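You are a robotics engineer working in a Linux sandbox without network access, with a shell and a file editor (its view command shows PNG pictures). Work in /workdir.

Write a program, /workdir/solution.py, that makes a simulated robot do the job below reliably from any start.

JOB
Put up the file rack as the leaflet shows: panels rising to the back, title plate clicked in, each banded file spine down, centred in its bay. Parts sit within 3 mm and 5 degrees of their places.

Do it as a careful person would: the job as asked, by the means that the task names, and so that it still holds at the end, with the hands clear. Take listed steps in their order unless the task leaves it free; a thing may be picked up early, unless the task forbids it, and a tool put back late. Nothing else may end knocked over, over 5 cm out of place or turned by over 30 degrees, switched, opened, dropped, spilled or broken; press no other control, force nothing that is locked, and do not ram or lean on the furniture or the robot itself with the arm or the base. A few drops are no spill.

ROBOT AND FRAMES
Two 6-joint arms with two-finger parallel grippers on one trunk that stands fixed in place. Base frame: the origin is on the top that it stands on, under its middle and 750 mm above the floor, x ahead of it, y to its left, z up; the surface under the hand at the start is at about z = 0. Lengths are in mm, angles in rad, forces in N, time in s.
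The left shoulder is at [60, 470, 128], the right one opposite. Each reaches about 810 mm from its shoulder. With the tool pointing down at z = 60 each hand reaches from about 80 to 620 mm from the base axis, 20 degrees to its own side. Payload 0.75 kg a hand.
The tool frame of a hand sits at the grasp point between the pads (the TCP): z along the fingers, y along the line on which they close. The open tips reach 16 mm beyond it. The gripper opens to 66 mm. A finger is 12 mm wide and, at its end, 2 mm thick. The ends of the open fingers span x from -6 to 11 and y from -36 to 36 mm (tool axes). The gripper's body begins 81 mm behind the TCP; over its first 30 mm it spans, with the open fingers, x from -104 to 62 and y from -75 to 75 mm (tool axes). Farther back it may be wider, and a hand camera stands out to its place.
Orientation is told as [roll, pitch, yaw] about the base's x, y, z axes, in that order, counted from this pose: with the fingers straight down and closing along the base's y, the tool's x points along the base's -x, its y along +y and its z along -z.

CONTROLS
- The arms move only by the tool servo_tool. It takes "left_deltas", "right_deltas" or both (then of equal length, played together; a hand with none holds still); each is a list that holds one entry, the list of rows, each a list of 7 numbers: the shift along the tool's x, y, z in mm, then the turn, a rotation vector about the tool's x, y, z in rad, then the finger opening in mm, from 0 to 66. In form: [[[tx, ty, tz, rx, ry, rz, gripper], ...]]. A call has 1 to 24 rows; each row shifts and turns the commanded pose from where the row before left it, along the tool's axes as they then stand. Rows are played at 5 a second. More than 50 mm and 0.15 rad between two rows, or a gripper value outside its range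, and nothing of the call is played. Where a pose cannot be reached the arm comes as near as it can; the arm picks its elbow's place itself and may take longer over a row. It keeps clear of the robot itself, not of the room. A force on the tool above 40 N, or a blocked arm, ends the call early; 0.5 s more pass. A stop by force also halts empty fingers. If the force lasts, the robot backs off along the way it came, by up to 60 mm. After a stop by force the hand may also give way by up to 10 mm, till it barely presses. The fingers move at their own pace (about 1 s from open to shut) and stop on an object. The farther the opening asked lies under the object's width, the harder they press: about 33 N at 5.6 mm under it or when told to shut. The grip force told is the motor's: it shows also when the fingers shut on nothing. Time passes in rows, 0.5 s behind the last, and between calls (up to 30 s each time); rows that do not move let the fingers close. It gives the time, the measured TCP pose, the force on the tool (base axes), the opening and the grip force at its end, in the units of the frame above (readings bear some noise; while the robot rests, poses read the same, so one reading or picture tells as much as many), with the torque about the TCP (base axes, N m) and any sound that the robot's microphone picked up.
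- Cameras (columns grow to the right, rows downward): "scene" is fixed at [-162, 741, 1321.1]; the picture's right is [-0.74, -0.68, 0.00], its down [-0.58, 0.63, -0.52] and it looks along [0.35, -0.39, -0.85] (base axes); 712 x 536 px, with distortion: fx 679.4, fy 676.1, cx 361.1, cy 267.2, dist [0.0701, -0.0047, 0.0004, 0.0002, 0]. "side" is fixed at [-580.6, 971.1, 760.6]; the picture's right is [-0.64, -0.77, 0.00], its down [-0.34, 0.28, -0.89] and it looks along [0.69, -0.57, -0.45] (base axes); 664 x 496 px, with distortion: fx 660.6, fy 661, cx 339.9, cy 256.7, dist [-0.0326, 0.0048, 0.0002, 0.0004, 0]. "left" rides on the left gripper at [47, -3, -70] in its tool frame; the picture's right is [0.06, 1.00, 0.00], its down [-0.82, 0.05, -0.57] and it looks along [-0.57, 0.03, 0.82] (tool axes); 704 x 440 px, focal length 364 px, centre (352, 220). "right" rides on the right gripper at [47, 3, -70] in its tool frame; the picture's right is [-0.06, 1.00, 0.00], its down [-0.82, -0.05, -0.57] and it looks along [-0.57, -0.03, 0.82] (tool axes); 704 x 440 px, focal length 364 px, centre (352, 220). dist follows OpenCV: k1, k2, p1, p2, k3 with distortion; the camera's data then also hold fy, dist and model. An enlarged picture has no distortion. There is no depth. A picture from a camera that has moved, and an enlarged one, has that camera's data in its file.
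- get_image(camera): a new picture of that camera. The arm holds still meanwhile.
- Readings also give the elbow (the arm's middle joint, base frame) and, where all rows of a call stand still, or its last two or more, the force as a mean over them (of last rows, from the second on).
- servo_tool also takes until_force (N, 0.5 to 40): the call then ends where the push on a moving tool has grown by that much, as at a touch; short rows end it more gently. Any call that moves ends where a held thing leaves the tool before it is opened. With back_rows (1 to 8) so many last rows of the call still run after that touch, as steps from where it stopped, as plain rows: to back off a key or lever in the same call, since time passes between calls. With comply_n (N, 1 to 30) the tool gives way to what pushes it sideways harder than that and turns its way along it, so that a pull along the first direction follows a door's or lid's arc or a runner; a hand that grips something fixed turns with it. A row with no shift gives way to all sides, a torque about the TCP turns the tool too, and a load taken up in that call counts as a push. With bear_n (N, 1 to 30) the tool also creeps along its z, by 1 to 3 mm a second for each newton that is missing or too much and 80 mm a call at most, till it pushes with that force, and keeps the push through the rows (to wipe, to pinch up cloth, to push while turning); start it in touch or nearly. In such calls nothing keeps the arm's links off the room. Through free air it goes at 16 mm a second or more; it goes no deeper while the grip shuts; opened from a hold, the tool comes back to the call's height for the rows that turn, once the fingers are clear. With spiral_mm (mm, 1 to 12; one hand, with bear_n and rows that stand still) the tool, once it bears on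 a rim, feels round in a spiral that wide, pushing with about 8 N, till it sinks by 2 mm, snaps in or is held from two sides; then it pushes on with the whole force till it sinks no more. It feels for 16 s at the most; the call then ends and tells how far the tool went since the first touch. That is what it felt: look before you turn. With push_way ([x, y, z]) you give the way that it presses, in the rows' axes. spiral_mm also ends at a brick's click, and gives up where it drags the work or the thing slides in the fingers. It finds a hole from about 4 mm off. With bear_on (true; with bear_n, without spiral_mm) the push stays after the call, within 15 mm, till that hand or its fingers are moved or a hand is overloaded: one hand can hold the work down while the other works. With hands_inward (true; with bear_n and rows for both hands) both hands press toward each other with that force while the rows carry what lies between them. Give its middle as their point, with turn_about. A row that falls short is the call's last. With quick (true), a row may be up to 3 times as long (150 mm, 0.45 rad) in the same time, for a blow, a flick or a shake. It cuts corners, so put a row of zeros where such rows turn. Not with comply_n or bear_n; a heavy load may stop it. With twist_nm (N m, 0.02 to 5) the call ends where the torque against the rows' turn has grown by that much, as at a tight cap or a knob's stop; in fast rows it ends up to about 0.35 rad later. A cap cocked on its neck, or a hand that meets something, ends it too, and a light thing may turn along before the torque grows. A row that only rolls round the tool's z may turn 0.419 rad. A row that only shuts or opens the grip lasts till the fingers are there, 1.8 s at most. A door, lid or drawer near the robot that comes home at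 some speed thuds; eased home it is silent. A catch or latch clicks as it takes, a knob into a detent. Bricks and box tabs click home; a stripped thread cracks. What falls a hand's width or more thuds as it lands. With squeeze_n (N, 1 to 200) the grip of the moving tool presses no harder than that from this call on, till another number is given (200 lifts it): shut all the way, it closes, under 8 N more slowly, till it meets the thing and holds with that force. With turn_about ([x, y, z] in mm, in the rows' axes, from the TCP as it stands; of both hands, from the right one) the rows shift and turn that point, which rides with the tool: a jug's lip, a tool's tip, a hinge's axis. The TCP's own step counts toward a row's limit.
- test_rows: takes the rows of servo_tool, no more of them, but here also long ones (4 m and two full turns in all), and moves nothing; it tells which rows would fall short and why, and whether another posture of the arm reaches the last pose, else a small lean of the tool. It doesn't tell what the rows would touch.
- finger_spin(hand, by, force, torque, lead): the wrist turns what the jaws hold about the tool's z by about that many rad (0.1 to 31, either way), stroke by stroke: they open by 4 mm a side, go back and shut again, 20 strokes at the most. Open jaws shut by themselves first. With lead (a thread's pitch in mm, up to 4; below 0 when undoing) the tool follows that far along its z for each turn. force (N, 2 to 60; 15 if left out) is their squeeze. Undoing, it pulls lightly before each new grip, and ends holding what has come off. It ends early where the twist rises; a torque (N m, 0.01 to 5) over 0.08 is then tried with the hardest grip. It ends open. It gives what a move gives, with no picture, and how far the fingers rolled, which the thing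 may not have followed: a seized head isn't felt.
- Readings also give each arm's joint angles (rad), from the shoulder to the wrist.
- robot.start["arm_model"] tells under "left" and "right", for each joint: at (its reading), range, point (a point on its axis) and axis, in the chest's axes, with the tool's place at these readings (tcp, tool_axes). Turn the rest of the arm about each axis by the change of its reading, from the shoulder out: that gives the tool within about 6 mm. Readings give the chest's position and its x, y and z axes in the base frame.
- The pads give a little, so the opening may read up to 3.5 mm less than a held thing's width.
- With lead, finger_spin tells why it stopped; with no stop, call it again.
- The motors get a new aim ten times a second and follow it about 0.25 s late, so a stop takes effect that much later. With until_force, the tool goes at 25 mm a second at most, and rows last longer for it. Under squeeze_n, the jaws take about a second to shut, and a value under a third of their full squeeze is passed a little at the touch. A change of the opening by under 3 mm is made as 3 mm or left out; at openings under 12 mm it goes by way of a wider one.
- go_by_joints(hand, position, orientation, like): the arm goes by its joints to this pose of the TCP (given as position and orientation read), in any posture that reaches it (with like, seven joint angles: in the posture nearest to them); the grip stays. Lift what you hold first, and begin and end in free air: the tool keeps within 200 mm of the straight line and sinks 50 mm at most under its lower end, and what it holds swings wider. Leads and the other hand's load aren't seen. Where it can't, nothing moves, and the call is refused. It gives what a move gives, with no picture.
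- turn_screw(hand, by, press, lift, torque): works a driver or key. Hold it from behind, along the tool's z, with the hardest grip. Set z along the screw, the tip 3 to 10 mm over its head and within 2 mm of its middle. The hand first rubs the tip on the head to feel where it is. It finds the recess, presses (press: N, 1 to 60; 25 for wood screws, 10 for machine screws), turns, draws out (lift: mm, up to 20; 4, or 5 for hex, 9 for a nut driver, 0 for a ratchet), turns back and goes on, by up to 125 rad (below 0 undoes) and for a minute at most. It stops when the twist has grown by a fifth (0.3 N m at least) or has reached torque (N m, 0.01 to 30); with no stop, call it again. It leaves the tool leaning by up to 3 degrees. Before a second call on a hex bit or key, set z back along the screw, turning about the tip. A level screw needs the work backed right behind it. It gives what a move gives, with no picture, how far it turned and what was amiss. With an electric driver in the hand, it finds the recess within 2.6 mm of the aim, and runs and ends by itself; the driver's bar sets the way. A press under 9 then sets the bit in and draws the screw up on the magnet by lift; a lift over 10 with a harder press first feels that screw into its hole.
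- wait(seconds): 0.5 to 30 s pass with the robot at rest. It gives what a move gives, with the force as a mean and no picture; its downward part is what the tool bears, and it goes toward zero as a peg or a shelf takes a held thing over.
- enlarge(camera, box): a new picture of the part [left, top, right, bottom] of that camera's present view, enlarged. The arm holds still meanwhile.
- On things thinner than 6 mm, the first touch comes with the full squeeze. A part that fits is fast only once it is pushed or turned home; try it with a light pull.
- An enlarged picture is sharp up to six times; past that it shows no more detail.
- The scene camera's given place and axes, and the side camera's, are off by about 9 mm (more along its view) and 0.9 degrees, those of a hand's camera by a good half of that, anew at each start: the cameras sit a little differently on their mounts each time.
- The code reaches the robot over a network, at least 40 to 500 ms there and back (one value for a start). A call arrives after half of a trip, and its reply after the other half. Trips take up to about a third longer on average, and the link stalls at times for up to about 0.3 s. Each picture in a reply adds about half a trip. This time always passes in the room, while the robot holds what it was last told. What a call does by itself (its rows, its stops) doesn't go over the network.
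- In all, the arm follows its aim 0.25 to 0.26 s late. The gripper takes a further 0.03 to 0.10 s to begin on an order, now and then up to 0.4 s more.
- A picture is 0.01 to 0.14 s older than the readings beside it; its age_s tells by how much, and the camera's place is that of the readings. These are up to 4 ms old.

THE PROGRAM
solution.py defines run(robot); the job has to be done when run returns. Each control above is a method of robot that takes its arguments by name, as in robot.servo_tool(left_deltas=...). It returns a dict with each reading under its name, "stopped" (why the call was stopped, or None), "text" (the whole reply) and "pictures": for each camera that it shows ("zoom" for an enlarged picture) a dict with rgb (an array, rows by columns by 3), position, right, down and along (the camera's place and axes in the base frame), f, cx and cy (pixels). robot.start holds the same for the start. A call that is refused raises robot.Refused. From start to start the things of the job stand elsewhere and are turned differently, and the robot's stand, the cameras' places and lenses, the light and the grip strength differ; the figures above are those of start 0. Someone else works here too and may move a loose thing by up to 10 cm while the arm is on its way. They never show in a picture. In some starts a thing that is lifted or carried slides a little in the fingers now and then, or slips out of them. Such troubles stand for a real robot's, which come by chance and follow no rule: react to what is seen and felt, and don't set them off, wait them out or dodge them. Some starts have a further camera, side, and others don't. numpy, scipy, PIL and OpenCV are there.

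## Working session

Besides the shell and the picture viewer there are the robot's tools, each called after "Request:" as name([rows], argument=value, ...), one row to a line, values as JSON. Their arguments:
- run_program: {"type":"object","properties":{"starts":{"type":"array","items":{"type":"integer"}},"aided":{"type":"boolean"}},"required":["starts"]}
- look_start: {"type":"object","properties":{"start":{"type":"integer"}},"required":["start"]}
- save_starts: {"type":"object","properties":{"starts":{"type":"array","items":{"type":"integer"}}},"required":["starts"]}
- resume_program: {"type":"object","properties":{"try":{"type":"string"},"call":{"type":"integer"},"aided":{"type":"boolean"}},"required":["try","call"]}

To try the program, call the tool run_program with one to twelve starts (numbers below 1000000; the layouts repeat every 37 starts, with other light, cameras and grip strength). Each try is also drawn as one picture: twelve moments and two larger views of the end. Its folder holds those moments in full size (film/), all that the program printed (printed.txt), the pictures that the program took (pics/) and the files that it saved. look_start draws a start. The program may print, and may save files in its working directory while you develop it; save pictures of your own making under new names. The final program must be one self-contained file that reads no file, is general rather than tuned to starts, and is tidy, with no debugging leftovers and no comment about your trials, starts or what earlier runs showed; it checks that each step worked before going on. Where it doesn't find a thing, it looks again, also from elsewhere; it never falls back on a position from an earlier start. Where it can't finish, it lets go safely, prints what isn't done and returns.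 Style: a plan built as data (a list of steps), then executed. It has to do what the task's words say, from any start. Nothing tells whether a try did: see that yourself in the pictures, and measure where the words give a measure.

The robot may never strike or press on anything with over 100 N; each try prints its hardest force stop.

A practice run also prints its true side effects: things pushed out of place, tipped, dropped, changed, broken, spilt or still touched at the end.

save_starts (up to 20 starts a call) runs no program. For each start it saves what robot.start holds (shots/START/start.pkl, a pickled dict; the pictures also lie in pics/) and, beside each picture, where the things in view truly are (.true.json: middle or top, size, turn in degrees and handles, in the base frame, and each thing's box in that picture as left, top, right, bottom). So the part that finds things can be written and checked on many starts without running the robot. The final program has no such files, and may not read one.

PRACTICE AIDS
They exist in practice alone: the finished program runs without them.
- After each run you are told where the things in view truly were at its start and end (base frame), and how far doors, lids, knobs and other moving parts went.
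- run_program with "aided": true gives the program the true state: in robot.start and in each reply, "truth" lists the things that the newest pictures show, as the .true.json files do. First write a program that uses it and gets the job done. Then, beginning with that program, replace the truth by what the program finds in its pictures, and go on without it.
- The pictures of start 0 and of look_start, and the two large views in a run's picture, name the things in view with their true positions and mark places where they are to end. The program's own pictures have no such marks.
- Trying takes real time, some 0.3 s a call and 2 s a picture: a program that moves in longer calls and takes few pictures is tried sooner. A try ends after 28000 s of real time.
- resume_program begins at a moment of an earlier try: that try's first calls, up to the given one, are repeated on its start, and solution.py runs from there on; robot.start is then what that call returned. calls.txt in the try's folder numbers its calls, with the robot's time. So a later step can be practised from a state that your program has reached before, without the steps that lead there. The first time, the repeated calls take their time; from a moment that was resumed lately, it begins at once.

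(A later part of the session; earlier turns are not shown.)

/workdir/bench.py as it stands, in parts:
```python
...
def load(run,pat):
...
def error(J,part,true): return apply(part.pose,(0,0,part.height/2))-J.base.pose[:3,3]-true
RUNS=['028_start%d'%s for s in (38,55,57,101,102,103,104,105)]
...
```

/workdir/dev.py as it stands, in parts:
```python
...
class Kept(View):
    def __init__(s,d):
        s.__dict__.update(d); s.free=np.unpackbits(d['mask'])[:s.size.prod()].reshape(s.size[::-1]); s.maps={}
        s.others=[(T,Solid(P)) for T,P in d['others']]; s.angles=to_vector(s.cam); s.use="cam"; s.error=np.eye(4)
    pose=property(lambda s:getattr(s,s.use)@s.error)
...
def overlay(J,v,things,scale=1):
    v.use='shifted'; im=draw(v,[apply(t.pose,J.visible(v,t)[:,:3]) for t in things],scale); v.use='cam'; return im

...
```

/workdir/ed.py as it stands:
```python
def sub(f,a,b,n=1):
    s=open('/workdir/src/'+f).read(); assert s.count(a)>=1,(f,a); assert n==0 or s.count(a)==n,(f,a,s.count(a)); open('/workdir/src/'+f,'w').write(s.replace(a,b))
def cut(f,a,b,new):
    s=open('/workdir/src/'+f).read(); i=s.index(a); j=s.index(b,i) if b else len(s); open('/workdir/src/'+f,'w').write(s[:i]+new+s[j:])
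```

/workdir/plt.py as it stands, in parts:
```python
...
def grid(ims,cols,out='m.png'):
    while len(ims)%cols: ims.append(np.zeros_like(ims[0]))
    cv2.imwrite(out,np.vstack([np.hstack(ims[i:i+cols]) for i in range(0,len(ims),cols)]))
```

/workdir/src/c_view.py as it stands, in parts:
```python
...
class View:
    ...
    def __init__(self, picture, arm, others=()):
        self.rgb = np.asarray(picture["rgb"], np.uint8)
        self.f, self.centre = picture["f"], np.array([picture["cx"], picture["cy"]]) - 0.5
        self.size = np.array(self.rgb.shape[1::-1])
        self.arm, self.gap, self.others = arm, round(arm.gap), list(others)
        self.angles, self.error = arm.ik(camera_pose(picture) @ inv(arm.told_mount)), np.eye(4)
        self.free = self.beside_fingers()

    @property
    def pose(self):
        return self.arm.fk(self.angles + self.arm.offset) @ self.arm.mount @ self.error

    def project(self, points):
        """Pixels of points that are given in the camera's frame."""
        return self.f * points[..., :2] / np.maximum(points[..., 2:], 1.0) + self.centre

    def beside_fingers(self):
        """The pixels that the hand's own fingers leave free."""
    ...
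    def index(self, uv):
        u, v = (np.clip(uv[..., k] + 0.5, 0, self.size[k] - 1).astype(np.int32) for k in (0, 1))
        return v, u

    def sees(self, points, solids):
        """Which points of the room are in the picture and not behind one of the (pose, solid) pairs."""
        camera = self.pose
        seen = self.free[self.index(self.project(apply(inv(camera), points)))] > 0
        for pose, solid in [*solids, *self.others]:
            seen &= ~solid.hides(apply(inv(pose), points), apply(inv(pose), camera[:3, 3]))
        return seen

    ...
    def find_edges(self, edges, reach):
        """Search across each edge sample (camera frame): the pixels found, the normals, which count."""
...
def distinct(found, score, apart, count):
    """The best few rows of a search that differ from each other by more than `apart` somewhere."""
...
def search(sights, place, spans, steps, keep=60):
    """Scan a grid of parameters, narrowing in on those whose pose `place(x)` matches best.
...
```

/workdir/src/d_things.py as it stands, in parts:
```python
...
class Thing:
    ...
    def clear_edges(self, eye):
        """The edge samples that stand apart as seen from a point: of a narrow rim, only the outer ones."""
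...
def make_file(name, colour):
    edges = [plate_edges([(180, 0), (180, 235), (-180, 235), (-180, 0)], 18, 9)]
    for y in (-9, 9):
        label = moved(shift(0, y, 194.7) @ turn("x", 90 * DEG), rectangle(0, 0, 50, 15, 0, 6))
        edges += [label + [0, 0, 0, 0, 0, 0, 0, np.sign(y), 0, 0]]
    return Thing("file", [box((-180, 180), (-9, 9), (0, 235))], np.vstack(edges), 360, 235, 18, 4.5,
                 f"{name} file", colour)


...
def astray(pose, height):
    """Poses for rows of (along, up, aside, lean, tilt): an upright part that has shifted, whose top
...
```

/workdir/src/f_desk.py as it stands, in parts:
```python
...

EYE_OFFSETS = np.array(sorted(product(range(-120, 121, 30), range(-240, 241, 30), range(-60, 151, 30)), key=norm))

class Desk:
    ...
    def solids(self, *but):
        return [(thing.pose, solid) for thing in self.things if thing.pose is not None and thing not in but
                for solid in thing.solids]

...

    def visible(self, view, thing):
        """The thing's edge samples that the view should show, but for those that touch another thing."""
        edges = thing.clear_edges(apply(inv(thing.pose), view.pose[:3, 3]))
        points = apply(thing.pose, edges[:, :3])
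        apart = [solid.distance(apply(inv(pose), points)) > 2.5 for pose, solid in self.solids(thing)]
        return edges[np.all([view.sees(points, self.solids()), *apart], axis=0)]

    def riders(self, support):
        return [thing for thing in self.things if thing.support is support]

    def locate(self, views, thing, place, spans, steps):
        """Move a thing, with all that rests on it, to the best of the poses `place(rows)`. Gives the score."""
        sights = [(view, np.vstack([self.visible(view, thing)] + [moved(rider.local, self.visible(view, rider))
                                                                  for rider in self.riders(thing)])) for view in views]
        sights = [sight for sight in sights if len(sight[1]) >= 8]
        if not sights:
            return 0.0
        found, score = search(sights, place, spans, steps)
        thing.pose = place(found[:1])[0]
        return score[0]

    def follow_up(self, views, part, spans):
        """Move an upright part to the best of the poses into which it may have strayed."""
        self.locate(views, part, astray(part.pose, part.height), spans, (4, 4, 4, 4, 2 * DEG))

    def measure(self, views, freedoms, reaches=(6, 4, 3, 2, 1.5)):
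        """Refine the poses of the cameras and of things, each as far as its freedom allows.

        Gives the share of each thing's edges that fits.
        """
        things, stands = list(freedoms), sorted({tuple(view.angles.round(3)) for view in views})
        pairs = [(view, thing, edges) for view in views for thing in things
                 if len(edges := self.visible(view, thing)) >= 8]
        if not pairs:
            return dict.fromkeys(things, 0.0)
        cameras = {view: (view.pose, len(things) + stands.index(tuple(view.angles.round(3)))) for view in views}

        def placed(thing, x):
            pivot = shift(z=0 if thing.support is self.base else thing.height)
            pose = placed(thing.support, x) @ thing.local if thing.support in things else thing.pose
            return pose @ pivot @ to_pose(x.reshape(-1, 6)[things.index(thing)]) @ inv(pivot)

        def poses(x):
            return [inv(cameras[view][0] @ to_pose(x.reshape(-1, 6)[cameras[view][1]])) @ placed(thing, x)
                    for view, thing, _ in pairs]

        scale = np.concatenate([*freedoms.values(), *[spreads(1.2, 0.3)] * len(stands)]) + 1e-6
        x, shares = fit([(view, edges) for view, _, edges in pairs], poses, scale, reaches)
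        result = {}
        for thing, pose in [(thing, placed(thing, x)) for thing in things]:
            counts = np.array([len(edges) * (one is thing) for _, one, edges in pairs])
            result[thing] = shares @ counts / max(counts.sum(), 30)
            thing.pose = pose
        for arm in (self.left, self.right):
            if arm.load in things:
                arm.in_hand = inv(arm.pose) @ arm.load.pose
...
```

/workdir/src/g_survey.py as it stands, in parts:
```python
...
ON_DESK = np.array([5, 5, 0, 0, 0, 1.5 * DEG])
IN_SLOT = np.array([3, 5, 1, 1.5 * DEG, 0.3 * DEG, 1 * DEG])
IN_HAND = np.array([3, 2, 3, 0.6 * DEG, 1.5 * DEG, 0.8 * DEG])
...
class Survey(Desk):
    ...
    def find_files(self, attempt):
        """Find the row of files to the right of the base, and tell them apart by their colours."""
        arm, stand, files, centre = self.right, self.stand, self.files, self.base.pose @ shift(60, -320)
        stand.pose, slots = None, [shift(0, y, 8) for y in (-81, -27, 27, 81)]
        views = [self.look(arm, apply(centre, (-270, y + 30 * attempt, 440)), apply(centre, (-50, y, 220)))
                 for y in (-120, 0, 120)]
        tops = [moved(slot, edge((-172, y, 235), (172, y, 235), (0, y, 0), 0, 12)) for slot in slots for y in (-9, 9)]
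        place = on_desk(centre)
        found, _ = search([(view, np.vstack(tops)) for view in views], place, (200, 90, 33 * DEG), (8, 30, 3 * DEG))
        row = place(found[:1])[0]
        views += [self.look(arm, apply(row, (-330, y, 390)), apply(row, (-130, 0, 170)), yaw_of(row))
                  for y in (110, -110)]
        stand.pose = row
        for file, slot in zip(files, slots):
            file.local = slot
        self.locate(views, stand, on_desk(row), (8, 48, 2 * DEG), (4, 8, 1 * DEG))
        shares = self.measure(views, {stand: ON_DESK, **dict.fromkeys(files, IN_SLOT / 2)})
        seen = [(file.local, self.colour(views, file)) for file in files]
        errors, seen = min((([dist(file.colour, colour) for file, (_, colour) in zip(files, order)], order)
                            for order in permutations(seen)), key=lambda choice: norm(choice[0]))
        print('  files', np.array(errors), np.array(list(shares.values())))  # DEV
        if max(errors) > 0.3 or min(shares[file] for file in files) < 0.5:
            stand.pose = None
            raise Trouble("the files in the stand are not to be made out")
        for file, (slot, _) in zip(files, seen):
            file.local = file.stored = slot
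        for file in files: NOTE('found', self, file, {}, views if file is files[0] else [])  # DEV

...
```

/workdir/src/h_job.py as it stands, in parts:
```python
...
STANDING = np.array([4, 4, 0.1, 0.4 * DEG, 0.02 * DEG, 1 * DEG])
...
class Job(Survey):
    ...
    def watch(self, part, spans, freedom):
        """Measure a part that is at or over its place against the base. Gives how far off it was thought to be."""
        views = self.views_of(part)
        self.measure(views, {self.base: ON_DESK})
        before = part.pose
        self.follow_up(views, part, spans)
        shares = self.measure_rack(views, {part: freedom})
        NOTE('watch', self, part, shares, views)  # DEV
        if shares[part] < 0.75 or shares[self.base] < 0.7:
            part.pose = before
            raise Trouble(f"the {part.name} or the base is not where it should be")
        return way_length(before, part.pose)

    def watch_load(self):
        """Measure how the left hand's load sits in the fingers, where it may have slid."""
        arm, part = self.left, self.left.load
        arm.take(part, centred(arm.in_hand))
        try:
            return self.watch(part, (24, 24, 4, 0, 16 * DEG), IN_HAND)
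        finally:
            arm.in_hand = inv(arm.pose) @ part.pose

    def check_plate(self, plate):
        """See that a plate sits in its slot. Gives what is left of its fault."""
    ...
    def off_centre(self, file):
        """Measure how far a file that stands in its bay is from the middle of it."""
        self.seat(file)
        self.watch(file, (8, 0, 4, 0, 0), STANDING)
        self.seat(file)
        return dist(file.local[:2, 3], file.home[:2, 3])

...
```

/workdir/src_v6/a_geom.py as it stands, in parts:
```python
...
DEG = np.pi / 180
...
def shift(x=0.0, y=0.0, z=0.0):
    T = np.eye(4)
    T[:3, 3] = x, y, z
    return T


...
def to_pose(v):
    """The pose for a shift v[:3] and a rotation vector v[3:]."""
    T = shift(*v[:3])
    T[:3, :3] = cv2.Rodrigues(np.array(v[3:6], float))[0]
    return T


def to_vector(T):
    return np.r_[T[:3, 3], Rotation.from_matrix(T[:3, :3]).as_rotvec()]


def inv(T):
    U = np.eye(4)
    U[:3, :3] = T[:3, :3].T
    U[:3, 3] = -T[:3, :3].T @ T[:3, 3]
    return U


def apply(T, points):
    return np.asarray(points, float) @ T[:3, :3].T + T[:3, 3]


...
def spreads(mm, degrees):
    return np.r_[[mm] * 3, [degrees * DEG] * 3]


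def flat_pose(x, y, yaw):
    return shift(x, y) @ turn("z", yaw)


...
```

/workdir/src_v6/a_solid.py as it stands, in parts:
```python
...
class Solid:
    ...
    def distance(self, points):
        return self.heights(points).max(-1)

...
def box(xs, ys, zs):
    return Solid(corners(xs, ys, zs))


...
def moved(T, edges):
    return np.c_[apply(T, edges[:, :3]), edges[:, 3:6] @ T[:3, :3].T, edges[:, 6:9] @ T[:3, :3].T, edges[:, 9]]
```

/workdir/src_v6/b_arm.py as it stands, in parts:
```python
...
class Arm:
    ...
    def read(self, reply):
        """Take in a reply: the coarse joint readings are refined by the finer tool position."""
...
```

View /workdir/m.png

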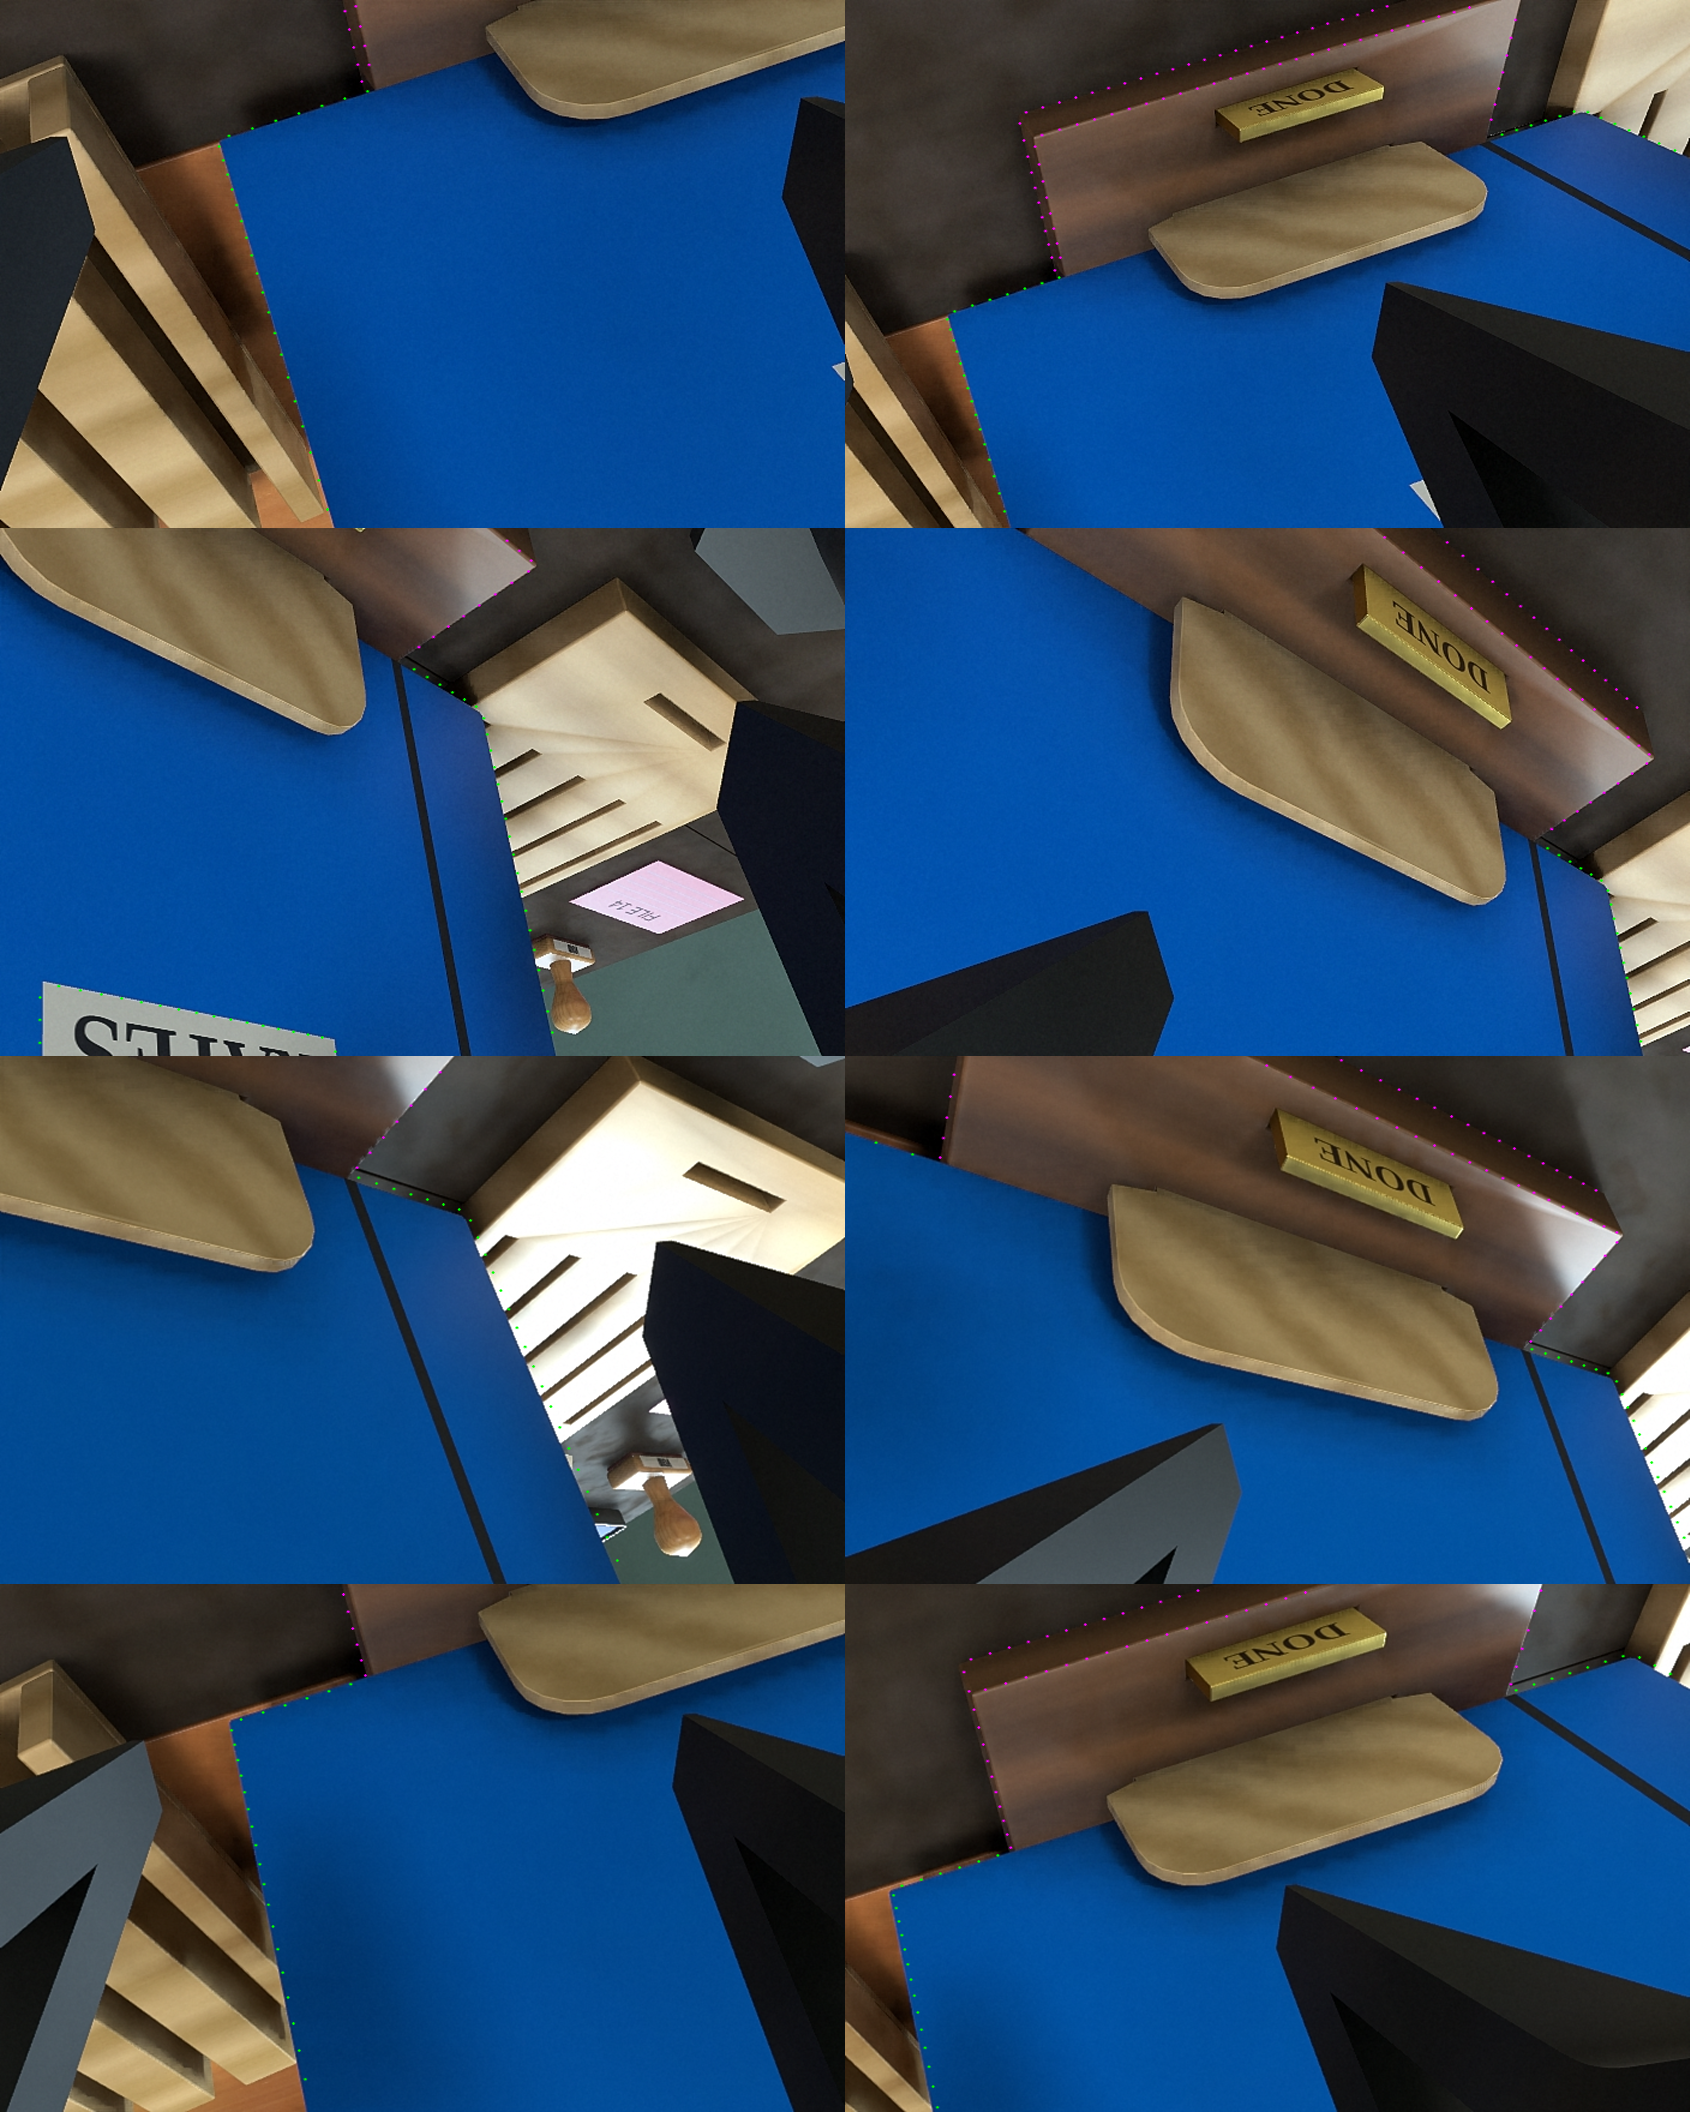

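```bash
cd /workdir; cp -r src src_v7; python - <<'E'
from ed import *
cut('f_desk.py','    def visible(self','    def measure(self','''    def visible(self, view, thing):
        """The thing's edge samples that the view should show, but for those at the narrow gap round a plate."""
        edges = thing.clear_edges(apply(inv(thing.pose), view.pose[:3, 3]))
        points = apply(thing.pose, edges[:, :3])
        apart = [solid.distance(apply(inv(pose), points)) > 2.5 for pose, solid in self.solids(thing)
                 if thing.kind != "file" or not CONTACT]
        return edges[np.all([view.sees(points, self.solids()), *apart], axis=0)]

    def riders(self, support):
        return [thing for thing in self.things if thing.support is support]

    def sights(self, views, things):
        """For each view that shows enough of them, the edge samples of some things in the first one's frame."""
        edges = [np.vstack([moved(inv(things[0].pose) @ thing.pose, self.visible(view, thing)) for thing in things])
                 for view in views]
        return [sight for sight in zip(views, edges) if len(sight[1]) >= 8]

    def locate(self, views, thing, place, spans, steps):
        """Move a thing, with all that rests on it, to the best of the poses `place(rows)`."""
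        if sights := self.sights(views, [thing, *self.riders(thing)]):
            thing.pose = place(search(sights, place, spans, steps)[0][:1])[0]

    def align(self, views, things):
        """Turn each camera a little, so that it shows these things where they are known to be."""
        for stand in {view.stand for view in views}:
            if sights := self.sights([view for view in views if view.stand == stand], things):
                camera = sights[0][0].pose

                def turns(rows):
                    return np.array([to_pose(np.r_[0, 0, 0, row / [350, 350, 150]]) for row in rows])

                found, _ = search(sights, lambda rows: camera @ turns(rows) @ inv(camera) @ things[0].pose,
                                  (8, 8, 2), (2, 2, 2), 20)
                for view in views:
                    view.error = view.error @ turns(-found[:1] * (view.stand == stand))[0]

    def follow_up(self, views, part, spans, freedom):
        """Move an upright part to the best of the poses into which it may have strayed, or leave it near its own."""
        place, poses, results = astray(part.pose, part.height), [part.pose], []
        if sights := self.sights(views, [part]):
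            poses += list(place(distinct(*search(sights, place, spans, (4, 4, 4, 4, 2 * DEG)), 2.5, HYP)[0]))
        for part.pose in poses:
            results.append((self.measure(views, {part: freedom}, play=0)[part] + (0 if results else BONUS), part.pose))
        part.pose = max(results, key=lambda result: result[0])[1]

''')
sub('f_desk.py','def measure(self, views, freedoms, reaches=(6, 4, 3, 2, 1.5)):','def measure(self, views, freedoms, play=1.0):')
sub('f_desk.py','sorted({tuple(view.angles.round(3)) for view in views})','sorted({view.stand for view in views})')
sub('f_desk.py','stands.index(tuple(view.angles.round(3)))','stands.index(view.stand)')
sub('f_desk.py','*[spreads(1.2, 0.3)] * len(stands)','*[play * spreads(1.2, 0.3)] * len(stands)')
sub('f_desk.py','poses, scale, reaches)','poses, scale, (6, 4, 3, 2, 1.5))')
sub('f_desk.py','EYE_OFFSETS =','CONTACT, HYP, BONUS = True, 3, 0.02\nEYE_OFFSETS =')
sub('c_view.py','''        self.free = self.beside_fingers()

''','''        self.free, self.stand = self.beside_fingers(), tuple(self.angles.round(3))

''')
sub('g_survey.py','self.follow_up(views, part, spans)','self.follow_up(views, part, spans, IN_SLOT)')
sub('h_job.py','''        self.measure(views, {self.base: ON_DESK})
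        before = part.pose
        self.follow_up(views, part, spans)
''','''        rack = [self.base, *(rider for rider in self.riders(self.base) if rider is not part)]
        self.align(views, rack)
        self.measure(views, {**dict.fromkeys(rack, np.zeros(6)), self.base: ON_DESK})
        before = part.pose
        self.follow_up(views, part, spans, freedom)
''')
sub('h_job.py','(24, 24, 4, 0, 16 * DEG)','(24, 24, 4 * (part.kind == "file"), 0, 16 * DEG)')
s=open('dev.py').read().replace('s.angles=to_vector(s.cam); s.use','s.angles=to_vector(s.cam); s.stand=tuple(s.angles.round(3)); s.use'); open('dev.py','w').write(s)
E
cat > t12.py <<'E'
from bench import *
def go(runs,pat,seated,VAR,every=2,show=True):
  rng=np.random.default_rng(0); R={k:[] for k in VAR}; N={k:0 for k in VAR}
  for run in runs:
    for k,(J,part,V,true,e0,l) in enumerate([c for c in load(run,pat) if ('lean' in c[-1])==seated]):
        if k%every or abs(e0[2])>12: continue
        saved=[(t,t.local) for t in J.things]; row=[]
        d=flat_pose(rng.normal()*1.5,rng.normal()*1.5,rng.normal()*.4*DEG)
        if not seated:
            big=rng.uniform()<.4; h=shift(z=part.height)
            d=h@to_pose(np.r_[rng.normal()*2+big*rng.uniform(-15,15),rng.normal()*(2.5 if part.kind=='file' else 1.2),rng.normal()*1.5+big*rng.uniform(-12,8),rng.normal()*.4*DEG,(rng.normal()+big*rng.uniform(-9,9))*DEG,rng.normal()*.5*DEG])@inv(h)
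        for name,opts in VAR.items():
            old={k:getattr(dev,k) for k in opts}; vars(dev).update(opts)
            for t,x in saved: t.local=x
            for v in V: v.error=np.eye(4)
            part.pose=part.pose@d; t0=time.time(); got=[]
            def note(tag,J,p,shares,views): got.append((error(J,part,true),shares[J.base],shares[part]))
            dev.NOTE=note
            with suppress(Trouble):
                if not seated: J.left.load=part; J.left.in_hand=np.eye(4); J.left.take=lambda *a:0; J.watch_load()
                elif part.kind=='file': J.off_centre(part)
                else: J.check_plate(part)
            vars(dev).update(old)
            e,sb,sp=got[0]; R[name].append(e); row.append('%17s %.2f/%.2f %.1fs'%(e.round(1),sb,sp,time.time()-t0)); N[name]+=sb<.7 or sp<.75
        if show and (show is True or max(abs(R[n][-1]).max() for n in VAR)>show): print(run[9:],part.name[:3],'%17s'%e0,re.search(r'sh \S+',l).group(0),' | '.join(row),flush=True)
  for k,E in R.items(): E=np.array(E); print(k,len(E),'mean',E.mean(0),'sd',E.std(0),'max',abs(E).max(0),'refused',N[k],flush=True)
FILES='yellow|purple|orange|blue'; PLATES=r'\d|title'
if __name__=='__main__':
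    go(RUNS,FILES,sys.argv[1]=='0',{'contact':{},'no':{'CONTACT':False}},show=1.8)
E
export OMP_NUM_THREADS=1 OPENBLAS_NUM_THREADS=1; (python t12.py 0 > o0.txt 2>&1 & python t12.py 1 > o1.txt 2>&1; wait); cat o0.txt o1.txt
```

```text
57 ora  [ 1.6 -0.1 -0.5] sh 0.94/0.97  [ 1.9 -0.  -0.4] 0.94/0.98 1.9s |  [ 1.9  0.  -0.4] 0.94/0.99 1.7s
102 yel  [ 2.5 -0.2 -0.5] sh 0.90/0.91  [-3.   0.2 -0.5] 0.99/0.70 1.8s |  [-1.5  0.4 -0.5] 0.99/0.81 1.5s
102 ora  [ 4.8 -1.1 -3.5] sh 0.91/0.83  [ 4.6  3.6 -3.5] 0.99/0.88 1.9s |  [ 3.2 -1.2 -3.5] 0.99/0.87 1.6s
102 ora  [ 2.9 -0.7 -0.5] sh 0.86/0.81  [ 3.9  8.  -0.5] 0.99/0.76 1.8s |  [-1.3 -0.4 -0.5] 0.98/0.77 1.5s
102 blu  [ 6.6 -0.7 -0.5] sh 0.85/0.86  [ 2.1 -1.  -0.5] 1.00/0.97 1.6s |  [ 2.  -1.  -0.5] 1.00/0.96 1.3s
105 ora  [ 2.4  0.5 -0.5] sh 0.86/0.91  [-2.   1.4 -0.5] 0.91/0.87 1.8s |  [-2.   1.4 -0.5] 0.92/0.91 1.6s
105 blu  [ 5.4 -1.1 -0.5] sh 0.88/0.94  [ 8.4 -2.1 -0.5] 0.88/0.75 1.6s |  [ 7.9 -1.9 -0.5] 0.88/0.85 1.5s
105 blu  [ 9.5 -1.6 -0.5] sh 0.84/0.86  [ 4.9 -0.3 -0.5] 0.88/0.88 1.4s |  [ 4.6 -0.2 -0.4] 0.88/0.93 1.2s
contact 56 mean [ 1.2   0.17 -0.53] sd [1.48 1.32 0.4 ] max [8.36 7.99 3.49] refused 1
no 56 mean [ 1.07 -0.04 -0.53] sd [1.31 0.66 0.4 ] max [7.94 1.95 3.51] refused 0
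38 blu  [ 0.6 -1.4  0.5] sh 0.96/0.98  [ 2.  -2.  -0.4] 0.99/0.99 2.2s |  [ 2.  -2.  -0.4] 0.99/0.99 1.9s
55 yel  [ 1.7  1.7 -4. ] sh 0.95/0.85     [0.8 2.4 0. ] 0.97/0.96 2.4s |     [0.8 2.4 0. ] 0.97/0.96 1.9s
101 ora  [ 1.8  0.4 -1.2] sh 0.97/0.86  [ 1.7  0.  -0.8] 0.98/0.97 2.3s |  [ 2.   0.6 -0.6] 0.98/0.96 1.8s
105 yel  [ 0.3  0.6 -0.5] sh 0.83/1.00  [ 1.4  0.6 -0.8] 0.89/1.00 2.0s | [ -8.3 -10.1   6.8] 0.87/0.92 1.6s
105 ora     [1.1 0.7 1.6] sh 0.88/0.93     [0.8 1.  2.1] 0.91/0.93 2.0s |     [0.8 1.  2.1] 0.91/0.93 1.7s
105 blu  [ 1.1 -1.1  3.3] sh 0.81/0.88  [ 2.8 -0.5  1.2] 0.92/0.88 1.9s |  [ 3.  -0.6  1.1] 0.91/0.88 1.6s
105 blu  [ 4.3 -0.4  3.5] sh 0.84/0.86  [ 2.6 -0.3  0.5] 0.90/0.99 1.9s |  [ 2.6 -0.3  0.5] 0.90/0.99 1.6s
contact 28 mean [ 1.29 -0.24  0.43] sd [0.6 0.9 0.7] max [2.77 2.38 2.13] refused 0
no 28 mean [ 0.95 -0.61  0.7 ] sd [1.89 2.03 1.34] max [ 8.32 10.06  6.84] refused 0
```

```bash
cd /workdir; cat > t13.py <<'E'
from bench import *
import t12
# fit the file's shape: half thickness, half length, bottom z, label z, from cases with known place
out=[]
for run in RUNS[:6]:
  for k,(J,part,V,true,e0,l) in enumerate([c for c in load(run,t12.FILES) if 'lean' in c[-1]]):
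    if abs(e0).max()>1.8 or k%2: continue
    try: J.off_centre(part)
    except Trouble: continue
    # place at the true centre, keep the yaw, and report the residual of each kind of edge in mm
    part.pose=shift(*-error(J,part,true)*[1,1,0])@part.pose
    for v in V:
        e=J.visible(v,part)
        if len(e)<4: continue
        here=moved(inv(v.pose)@part.pose,e); f,n,g=v.find_edges(here,3*v.f/np.median(here[:,2]))
        r=((f-v.project(here[:,:3]))*n).sum(1)*here[:,2]/v.f
        for ei,ri,gi in zip(e,r,g):
            if gi: out.append((('label' if 170<ei[2]<220 and abs(ei[0])<60 else 'rim'),tuple(np.sign(ei[6:9]).astype(int)),abs(ei[0])<120,ri))
import collections
G=collections.defaultdict(list)
for a,b,c,r in out: G[a,b,bool(c)].append(r)
for k in sorted(G): print(k[0],np.array(k[1]),k[2],len(G[k]),np.percentile(G[k],[25,50,75]))
E
python t13.py; grep -h "finger_gap\|gap" runs/028_start57/calls.txt | head -3; head -c 1500 runs/028_start57/calls.txt
```

```text
label [-1  1  0] True 25 [0.1  0.38 0.43]
label [ 0  1 -1] True 237 [-0.74 -0.63 -0.42]
label [0 1 1] True 9 [0.69 0.9  1.16]
label [1 1 0] True 23 [-0.98 -0.17  0.29]
rim [-1  1  0] False 864 [-0.55 -0.08  0.28]
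rim [ 0  1 -1] False 1066 [-0.74 -0.43 -0.16]
rim [ 0  1 -1] True 545 [-0.78 -0.51 -0.16]
rim [1 1 0] False 1043 [-0.99 -0.5  -0.03]
1 2.0 s servo_tool
2 4.8 s servo_tool
3 4.9 s get_image
4 7.2 s servo_tool
5 7.3 s get_image
6 10.6 s servo_tool
7 10.7 s get_image
8 14.3 s servo_tool
9 14.3 s get_image
10 18.4 s servo_tool
11 21.8 s servo_tool
12 21.8 s get_image
13 26.0 s servo_tool
14 26.1 s get_image
15 31.8 s servo_tool
16 36.2 s servo_tool
17 36.3 s get_image
18 40.4 s servo_tool
19 40.5 s get_image
20 45.8 s servo_tool
21 45.9 s get_image
22 50.9 s servo_tool
23 51.0 s get_image
24 55.0 s servo_tool
25 55.0 s get_image
26 58.6 s servo_tool
27 58.7 s get_image
28 63.6 s servo_tool
29 66.8 s servo_tool
30 70.5 s servo_tool
31 70.5 s get_image
32 72.8 s servo_tool
33 72.8 s get_image
34 75.2 s servo_tool
35 75.3 s get_image
36 78.9 s servo_tool
37 79.0 s get_image
38 81.6 s servo_tool
39 81.7 s get_image
40 85.6 s servo_tool
41 85.6 s get_image
42 88.0 s servo_tool
43 88.1 s get_image
44 90.4 s servo_tool
45 90.5 s get_image
46 92.5 s servo_tool
47 92.7 s get_image
48 100.6 s servo_tool
49 100.7 s get_image
50 106.4 s servo_tool
51 106.5 s get_image
52 110.2 s servo_tool
53 111.5 s servo_tool
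54 115.9 s servo_tool
55 119.5 s servo_tool
56 119.5 s get_image
57 121.7 s servo_tool
58 122.9 s servo_tool
59 124.1 s servo_tool
60 126.1 s servo_tool
61 127.2 s servo_tool
62 129.6 s servo_tool
63 131.4 s servo_tool
64 132.6 s servo_tool
65 133.7 s servo_tool
66 136.1 s servo_tool
67 140.5 s servo_tool
68 142.7 s servo_tool
69 147.4 s servo_tool
70 147.5 s get_image
71 148.9 s servo_tool
72 151.5 s servo_tool
73
```

```bash
cd /workdir; python - <<'E'
from ed import *
sub('d_things.py','(-180, 235), (-180, 0)], 18, 9)]\n    for y in (-9, 9):','(-180, 235), (-180, 0)], 16.4, 9)]\n    for y in (-8.2, 8.2):')
sub('d_things.py','[box((-180, 180), (-9, 9), (0, 235))]','[box((-180, 180), (-8.2, 8.2), (0, 235))]')
sub('g_survey.py','for slot in slots for y in (-9, 9)]','for slot in slots for y in (-8, 8)]')
E
cat > t14.py <<'E'
from t12 import *
if sys.argv[1]=='0':
    S=STANDING.copy()
    go(RUNS,FILES,True,{'now':{},'loose':{'STANDING':np.array([4,4,1,.4*DEG,.4*DEG,1*DEG])}},show=1.5)
else:
    go(RUNS,FILES,False,{'now':{}},1,show=1.5)
    go(RUNS,PLATES,False,{'now':{}},1,show=1.5)
    go(RUNS,PLATES,True,{'now':{}},1,show=1.5)
E
export OMP_NUM_THREADS=1 OPENBLAS_NUM_THREADS=1; (python t14.py 0 > o0.txt 2>&1 & python t14.py 1 > o1.txt 2>&1; wait); cat o0.txt o1.txt
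```

```text
38 yel  [ 1.9 -0.  -0.5] sh 0.91/0.96  [ 0.6  0.1 -0.5] 0.91/0.96 2.2s |  [ 1.8 -0.1 -1.5] 0.91/0.94 1.8s
38 yel  [ 0.8  0.4 -0.5] sh 0.93/0.96  [-0.2  0.4 -0.5] 0.93/0.97 2.1s |  [ 0.9  0.4 -1.5] 0.91/0.95 1.8s
102 yel  [ 2.5 -0.2 -0.5] sh 0.90/0.91  [-3.8  0.2 -0.5] 0.99/0.72 1.8s |  [-0.6  0.8  0.5] 0.99/0.99 1.5s
102 ora  [ 4.8 -1.1 -3.5] sh 0.91/0.83  [ 2.7 -1.2 -3.5] 0.99/0.86 2.1s |  [ 1.7 -1.4 -1.5] 1.00/0.95 1.7s
102 ora  [ 2.9 -0.7 -0.5] sh 0.86/0.81  [ 3.   7.5 -0.5] 0.99/0.75 1.9s |  [-5.  -0.9  0.8] 0.97/0.83 1.5s
102 blu  [ 6.6 -0.7 -0.5] sh 0.85/0.86  [ 3.2 -1.2 -0.5] 0.98/0.88 1.8s |  [ 1.2 -1.6 -0.3] 0.99/1.00 1.5s
103 pur  [ 0.3 -1.5 -0.5] sh 0.95/0.85  [-0.4 -1.5 -0.5] 0.95/0.91 1.9s |  [-1.5 -1.4  1.7] 0.95/0.98 1.6s
105 pur  [ 0.3 -0.5 -0.5] sh 0.82/0.88  [-1.1 -4.7 -0.5] 0.92/0.80 2.0s |  [ 0.3 -0.4  0.1] 0.92/0.98 1.7s
105 ora  [ 3.4 -0.  -0.5] sh 0.86/0.81  [-2.3  0.8 -0.5] 0.88/0.85 1.9s |  [-2.5  0.7  0.4] 0.88/0.86 1.6s
105 ora  [ 2.4  0.5 -0.5] sh 0.86/0.91  [-2.8  1.4 -0.5] 0.91/0.85 1.9s |  [-3.   1.5 -0.1] 0.93/0.86 1.6s
105 blu  [ 5.4 -1.1 -0.5] sh 0.88/0.94  [ 7.6 -2.1 -0.5] 0.88/0.75 1.8s |  [ 7.1 -2.   0.5] 0.88/0.79 1.5s
105 blu  [ 9.5 -1.6 -0.5] sh 0.84/0.86  [ 4.9 -0.5 -0.5] 0.89/0.80 1.7s |  [ 4.6 -0.5  0.4] 0.89/0.85 1.4s
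now 56 mean [ 0.36  0.   -0.53] sd [1.58 1.37 0.4 ] max [7.56 7.53 3.5 ] refused 1
loose 56 mean [ 0.19 -0.18 -0.18] sd [1.54 0.73 0.62] max [7.13 2.   1.66] refused 0
38 blu  [ 0.6 -1.4  0.5] sh 0.96/0.98  [ 1.2 -1.9 -0.4] 0.99/0.99 2.2s
55 yel  [ 1.7  1.7 -4. ] sh 0.95/0.85  [ 0.1  2.4 -0.1] 0.98/0.96 2.3s
55 pur  [-4.8 -6.2  3.4] sh 0.88/0.70  [-4.2 -8.   2.6] 0.93/0.93 2.3s
57 blu  [ 1.5 -0.7  1.4] sh 0.94/0.84  [ 2.1 -0.7  1.2] 0.96/0.85 2.2s
101 pur  [ 0.3 -0.7  1. ] sh 0.96/0.90  [-6.6 -9.   5.9] 0.96/0.90 2.3s
101 blu     [0.6 1.4 0.9] sh 0.99/0.91  [-0.9  1.1 -1.9] 0.98/0.78 2.1s
101 blu     [6.6 2.2 1.4] sh 0.66/0.91  [ 1.7  1.2 -0.2] 0.99/0.94 2.0s
102 yel  [ 5.9  0.  -4.3] sh 0.89/0.84  [-4.  -2.5  5.1] 0.99/0.94 1.9s
102 pur  [ 1.1 -0.3  2.5] sh 0.88/0.79  [-0.4 -0.   1.5] 0.96/1.00 2.3s
102 ora  [ 6.9 -0.8 -7.8] sh 0.86/0.77  [ 1.6 -0.5  0. ] 0.96/0.99 2.3s
102 ora  [ 4.6  0.2 -6.1] sh 0.86/0.85  [-1.5 -0.5  2.9] 0.96/0.99 2.4s
102 blu  [ 6.1 -0.6  1.4] sh 0.88/0.87 [ -5.9 -12.1  10.4] 0.98/0.95 2.2s
105 pur  [ 0.9 -0.2  1.2] sh 0.91/0.93  [ 1.6 -0.4  1.3] 0.91/1.00 2.1s
105 pur     [0.6 0.4 0.9] sh 0.91/0.90  [-2.9  0.8  0.5] 0.91/0.84 2.1s
105 ora     [1.1 0.7 1.6] sh 0.88/0.93     [0.1 1.  2.2] 0.90/0.93 2.0s
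105 blu  [ 4.6 -0.8  2.9] sh 0.90/0.87  [ 1.7 -1.   0.9] 0.93/0.91 2.0s
105 blu  [ 1.1 -1.1  3.3] sh 0.81/0.88  [ 2.2 -0.9  1.1] 0.92/0.90 1.8s
105 blu  [ 4.3 -0.4  3.5] sh 0.84/0.86     [1.6 0.2 1. ] 0.89/1.00 2.0s
now 54 mean [-0.01 -0.79  0.8 ] sd [1.75 2.38 1.86] max [ 6.63 12.14 10.42] refused 0
38 150  [-0.2 -0.5  1.3] sh 0.94/0.94  [-0.4 -0.5  1.7] 0.94/0.95 0.7s
38 90   [ 0.5 -0.8  0. ] sh 0.96/0.98  [-0.9 -1.4  1.8] 0.98/0.98 0.9s
55 170  [ 3.6  2.3 -2.2] sh 0.94/0.92     [2.3 1.8 0.3] 0.94/0.89 0.5s
55 150  [-0.1 -1.5  1.8] sh 0.90/0.95  [-1.  -1.7  2.5] 0.91/0.95 0.6s
57 tit  [ 0.8  2.  -0.4] sh 0.95/1.00  [ 1.1  2.5 -0.6] 0.97/1.00 0.8s
101 170  [ 0.6 -0.1 -0.5] sh 0.91/0.88  [-0.9 -0.2  2. ] 0.91/0.86 0.5s
101 150  [-0.8 -1.   2.4] sh 0.93/0.87  [-1.2 -1.6  3.1] 0.94/0.89 0.6s
102 170  [ 5.   3.1 -2. ] sh 0.99/0.94  [ 1.7 -0.   0.7] 0.99/0.98 0.5s
102 130     [0.4 0.6 1.4] sh 0.97/0.96  [ 2.7  4.  -0.5] 0.97/0.94 0.7s
102 tit     [1.6 0.8 0. ] sh 0.94/1.00  [ 2.   0.9 -0.4] 0.95/1.00 0.8s
103 170  [ 4.9  2.5 -3. ] sh 0.99/0.90     [1.6 0.4 0.1] 0.99/0.96 0.6s
103 90   [-0.4  2.4  0.2] sh 0.95/0.99  [-0.8  2.   0.1] 0.95/0.99 0.8s
103 tit  [ 0.2  3.8 -1.3] sh 0.80/1.00  [-0.   3.5 -1.2] 0.82/1.00 0.9s
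103 tit  [ 0.6  4.5 -2. ] sh 0.82/1.00  [ 0.1  3.5 -1.4] 0.82/1.00 0.9s
105 170  [ 3.8  3.7 -2.1] sh 0.97/0.88  [ 1.9  1.4 -0.9] 0.97/0.90 0.5s
105 170  [ 4.3  2.6 -1.9] sh 0.98/0.94  [ 1.9  0.5 -0.6] 0.97/0.89 0.5s
105 150  [-0.4 -0.9  1.9] sh 0.92/0.95  [-0.5 -1.2  2.2] 0.92/0.95 0.6s
105 130  [ 0.  -0.2  2.2] sh 0.93/0.94  [ 0.1 -0.3  2. ] 0.93/0.94 0.7s
now 51 mean [0.53 0.45 0.46] sd [0.87 1.18 0.99] max [2.73 3.97 3.06] refused 0
38 150  [-0.1 -0.7  1.3] sh 0.98/1.00  [-0.6 -0.4  2.2] 0.95/0.96 0.5s
55 170  [-0.1  0.3 -1. ] sh 0.93/0.91     [0.2 0.4 1.7] 0.93/0.93 0.5s
55 150  [ 0.  -1.7  1.8] sh 0.93/0.99  [-0.5 -2.   2.6] 0.93/0.96 0.5s
55 130  [-0.1 -0.2  1.2] sh 0.90/1.00  [-0.2 -0.2  1.6] 0.90/0.97 0.6s
55 170     [1.2 1.1 1.2] sh 0.96/1.00  [ 0.9  2.2 -0.5] 0.98/0.99 1.0s
57 tit  [-0.1  1.9 -0.3] sh 0.98/1.00  [ 0.1  1.9 -0.6] 0.98/1.00 0.7s
101 170  [-0.5 -0.2  1.4] sh 0.92/0.88  [-0.7 -0.3  1.7] 0.92/0.85 0.4s
101 150  [-0.1 -1.2  1.3] sh 0.94/0.91  [-0.4 -1.6  1.8] 0.96/0.94 0.5s
101 130  [-0.5 -0.7  1.8] sh 0.94/1.00  [-1.2 -0.6  3.1] 0.99/0.98 0.6s
101 tit  [-0.1  1.1 -0.2] sh 0.96/0.99  [ 0.  -3.1 -0.6] 0.82/0.99 0.8s
101 150  [ 0.4  1.1 -1. ] sh 0.89/1.00  [ 0.4  1.6 -1.3] 0.88/1.00 0.9s
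102 170  [-5.6 -6.  -6.6] sh 0.99/0.46 [ -1.6  -2.3 -10. ] 0.99/0.72 0.5s
102 150  [-0.  -0.3  1.6] sh 0.99/1.00  [-0.1 -0.3  1.8] 0.98/0.96 0.6s
102 110  [-0.  -0.8  1.4] sh 0.99/1.00  [ 0.  -1.7  2. ] 0.94/0.97 0.7s
103 150  [-0.1 -0.5  1.1] sh 0.99/1.00  [-0.2 -1.3  1.5] 0.99/0.95 0.6s
103 tit  [-0.1  3.  -0.6] sh 0.89/1.00  [ 0.1  3.2 -1.1] 0.88/1.00 0.7s
103 170  [-0.5 -2.2  0.1] sh 1.00/0.99  [-0.6 -2.   0.2] 1.00/0.99 0.9s
105 170  [ 9.1 10.9 -9.1] sh 0.96/0.37  [ 6.   9.8 -7.2] 0.96/0.53 0.4s
105 150  [-0.3  0.3  1.6] sh 0.95/1.00  [-0.4  0.3  1.8] 0.94/0.96 0.5s
105 130     [0.  0.  1.3] sh 0.92/1.00  [-0.   0.1  1.7] 0.92/0.98 0.6s
105 170  [ 1.1  1.4 -0. ] sh 1.00/0.98  [ 1.2  1.7 -0.4] 1.00/0.98 0.8s
now 62 mean [0.22 0.15 0.22] sd [0.89 1.65 1.9 ] max [ 6.   9.8 10. ] refused 2
```

```bash
cd /workdir; cat > t1.py <<'E'
from t12 import *
ims=[]
for run,pat,k,off in (('028_start102','blue',0,(-5.9,-12.1,10.4)),('028_start101','purple',0,(-6.6,-9,5.9))):
    J,part,V,true,e0,l=[c for c in load(run,pat) if 'lean' not in c[-1]][k]
    rack=[J.base,*J.riders(J.base)]; J.align(V,rack); J.measure(V,{**dict.fromkeys(rack,np.zeros(6)),J.base:ON_DESK})
    P=part.pose
    print(J.measure(V,{part:IN_HAND},0)[part],error(J,part,true),[len(J.visible(v,part)) for v in V])
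    part.pose=shift(*off)@P
    print(J.measure(V,{part:IN_HAND},0)[part],error(J,part,true),[len(J.visible(v,part)) for v in V])
    ims+=[overlay(J,v,[part,J.base],1.0) for v in V]
grid(ims,2)
E
python t1.py
```

```text
0.8759124087591241 [ 0.16 -1.11  1.27] [28, 34, 31, 40]
0.9105691056910569 [ -6.59 -13.78  10.1 ] [29, 35, 30, 29]
0.8666666666666667 [ 0.73 -1.34  0.61] [28, 23, 29, 23]
0.8737864077669902 [-5.56 -9.71  5.57] [28, 24, 29, 23]
```

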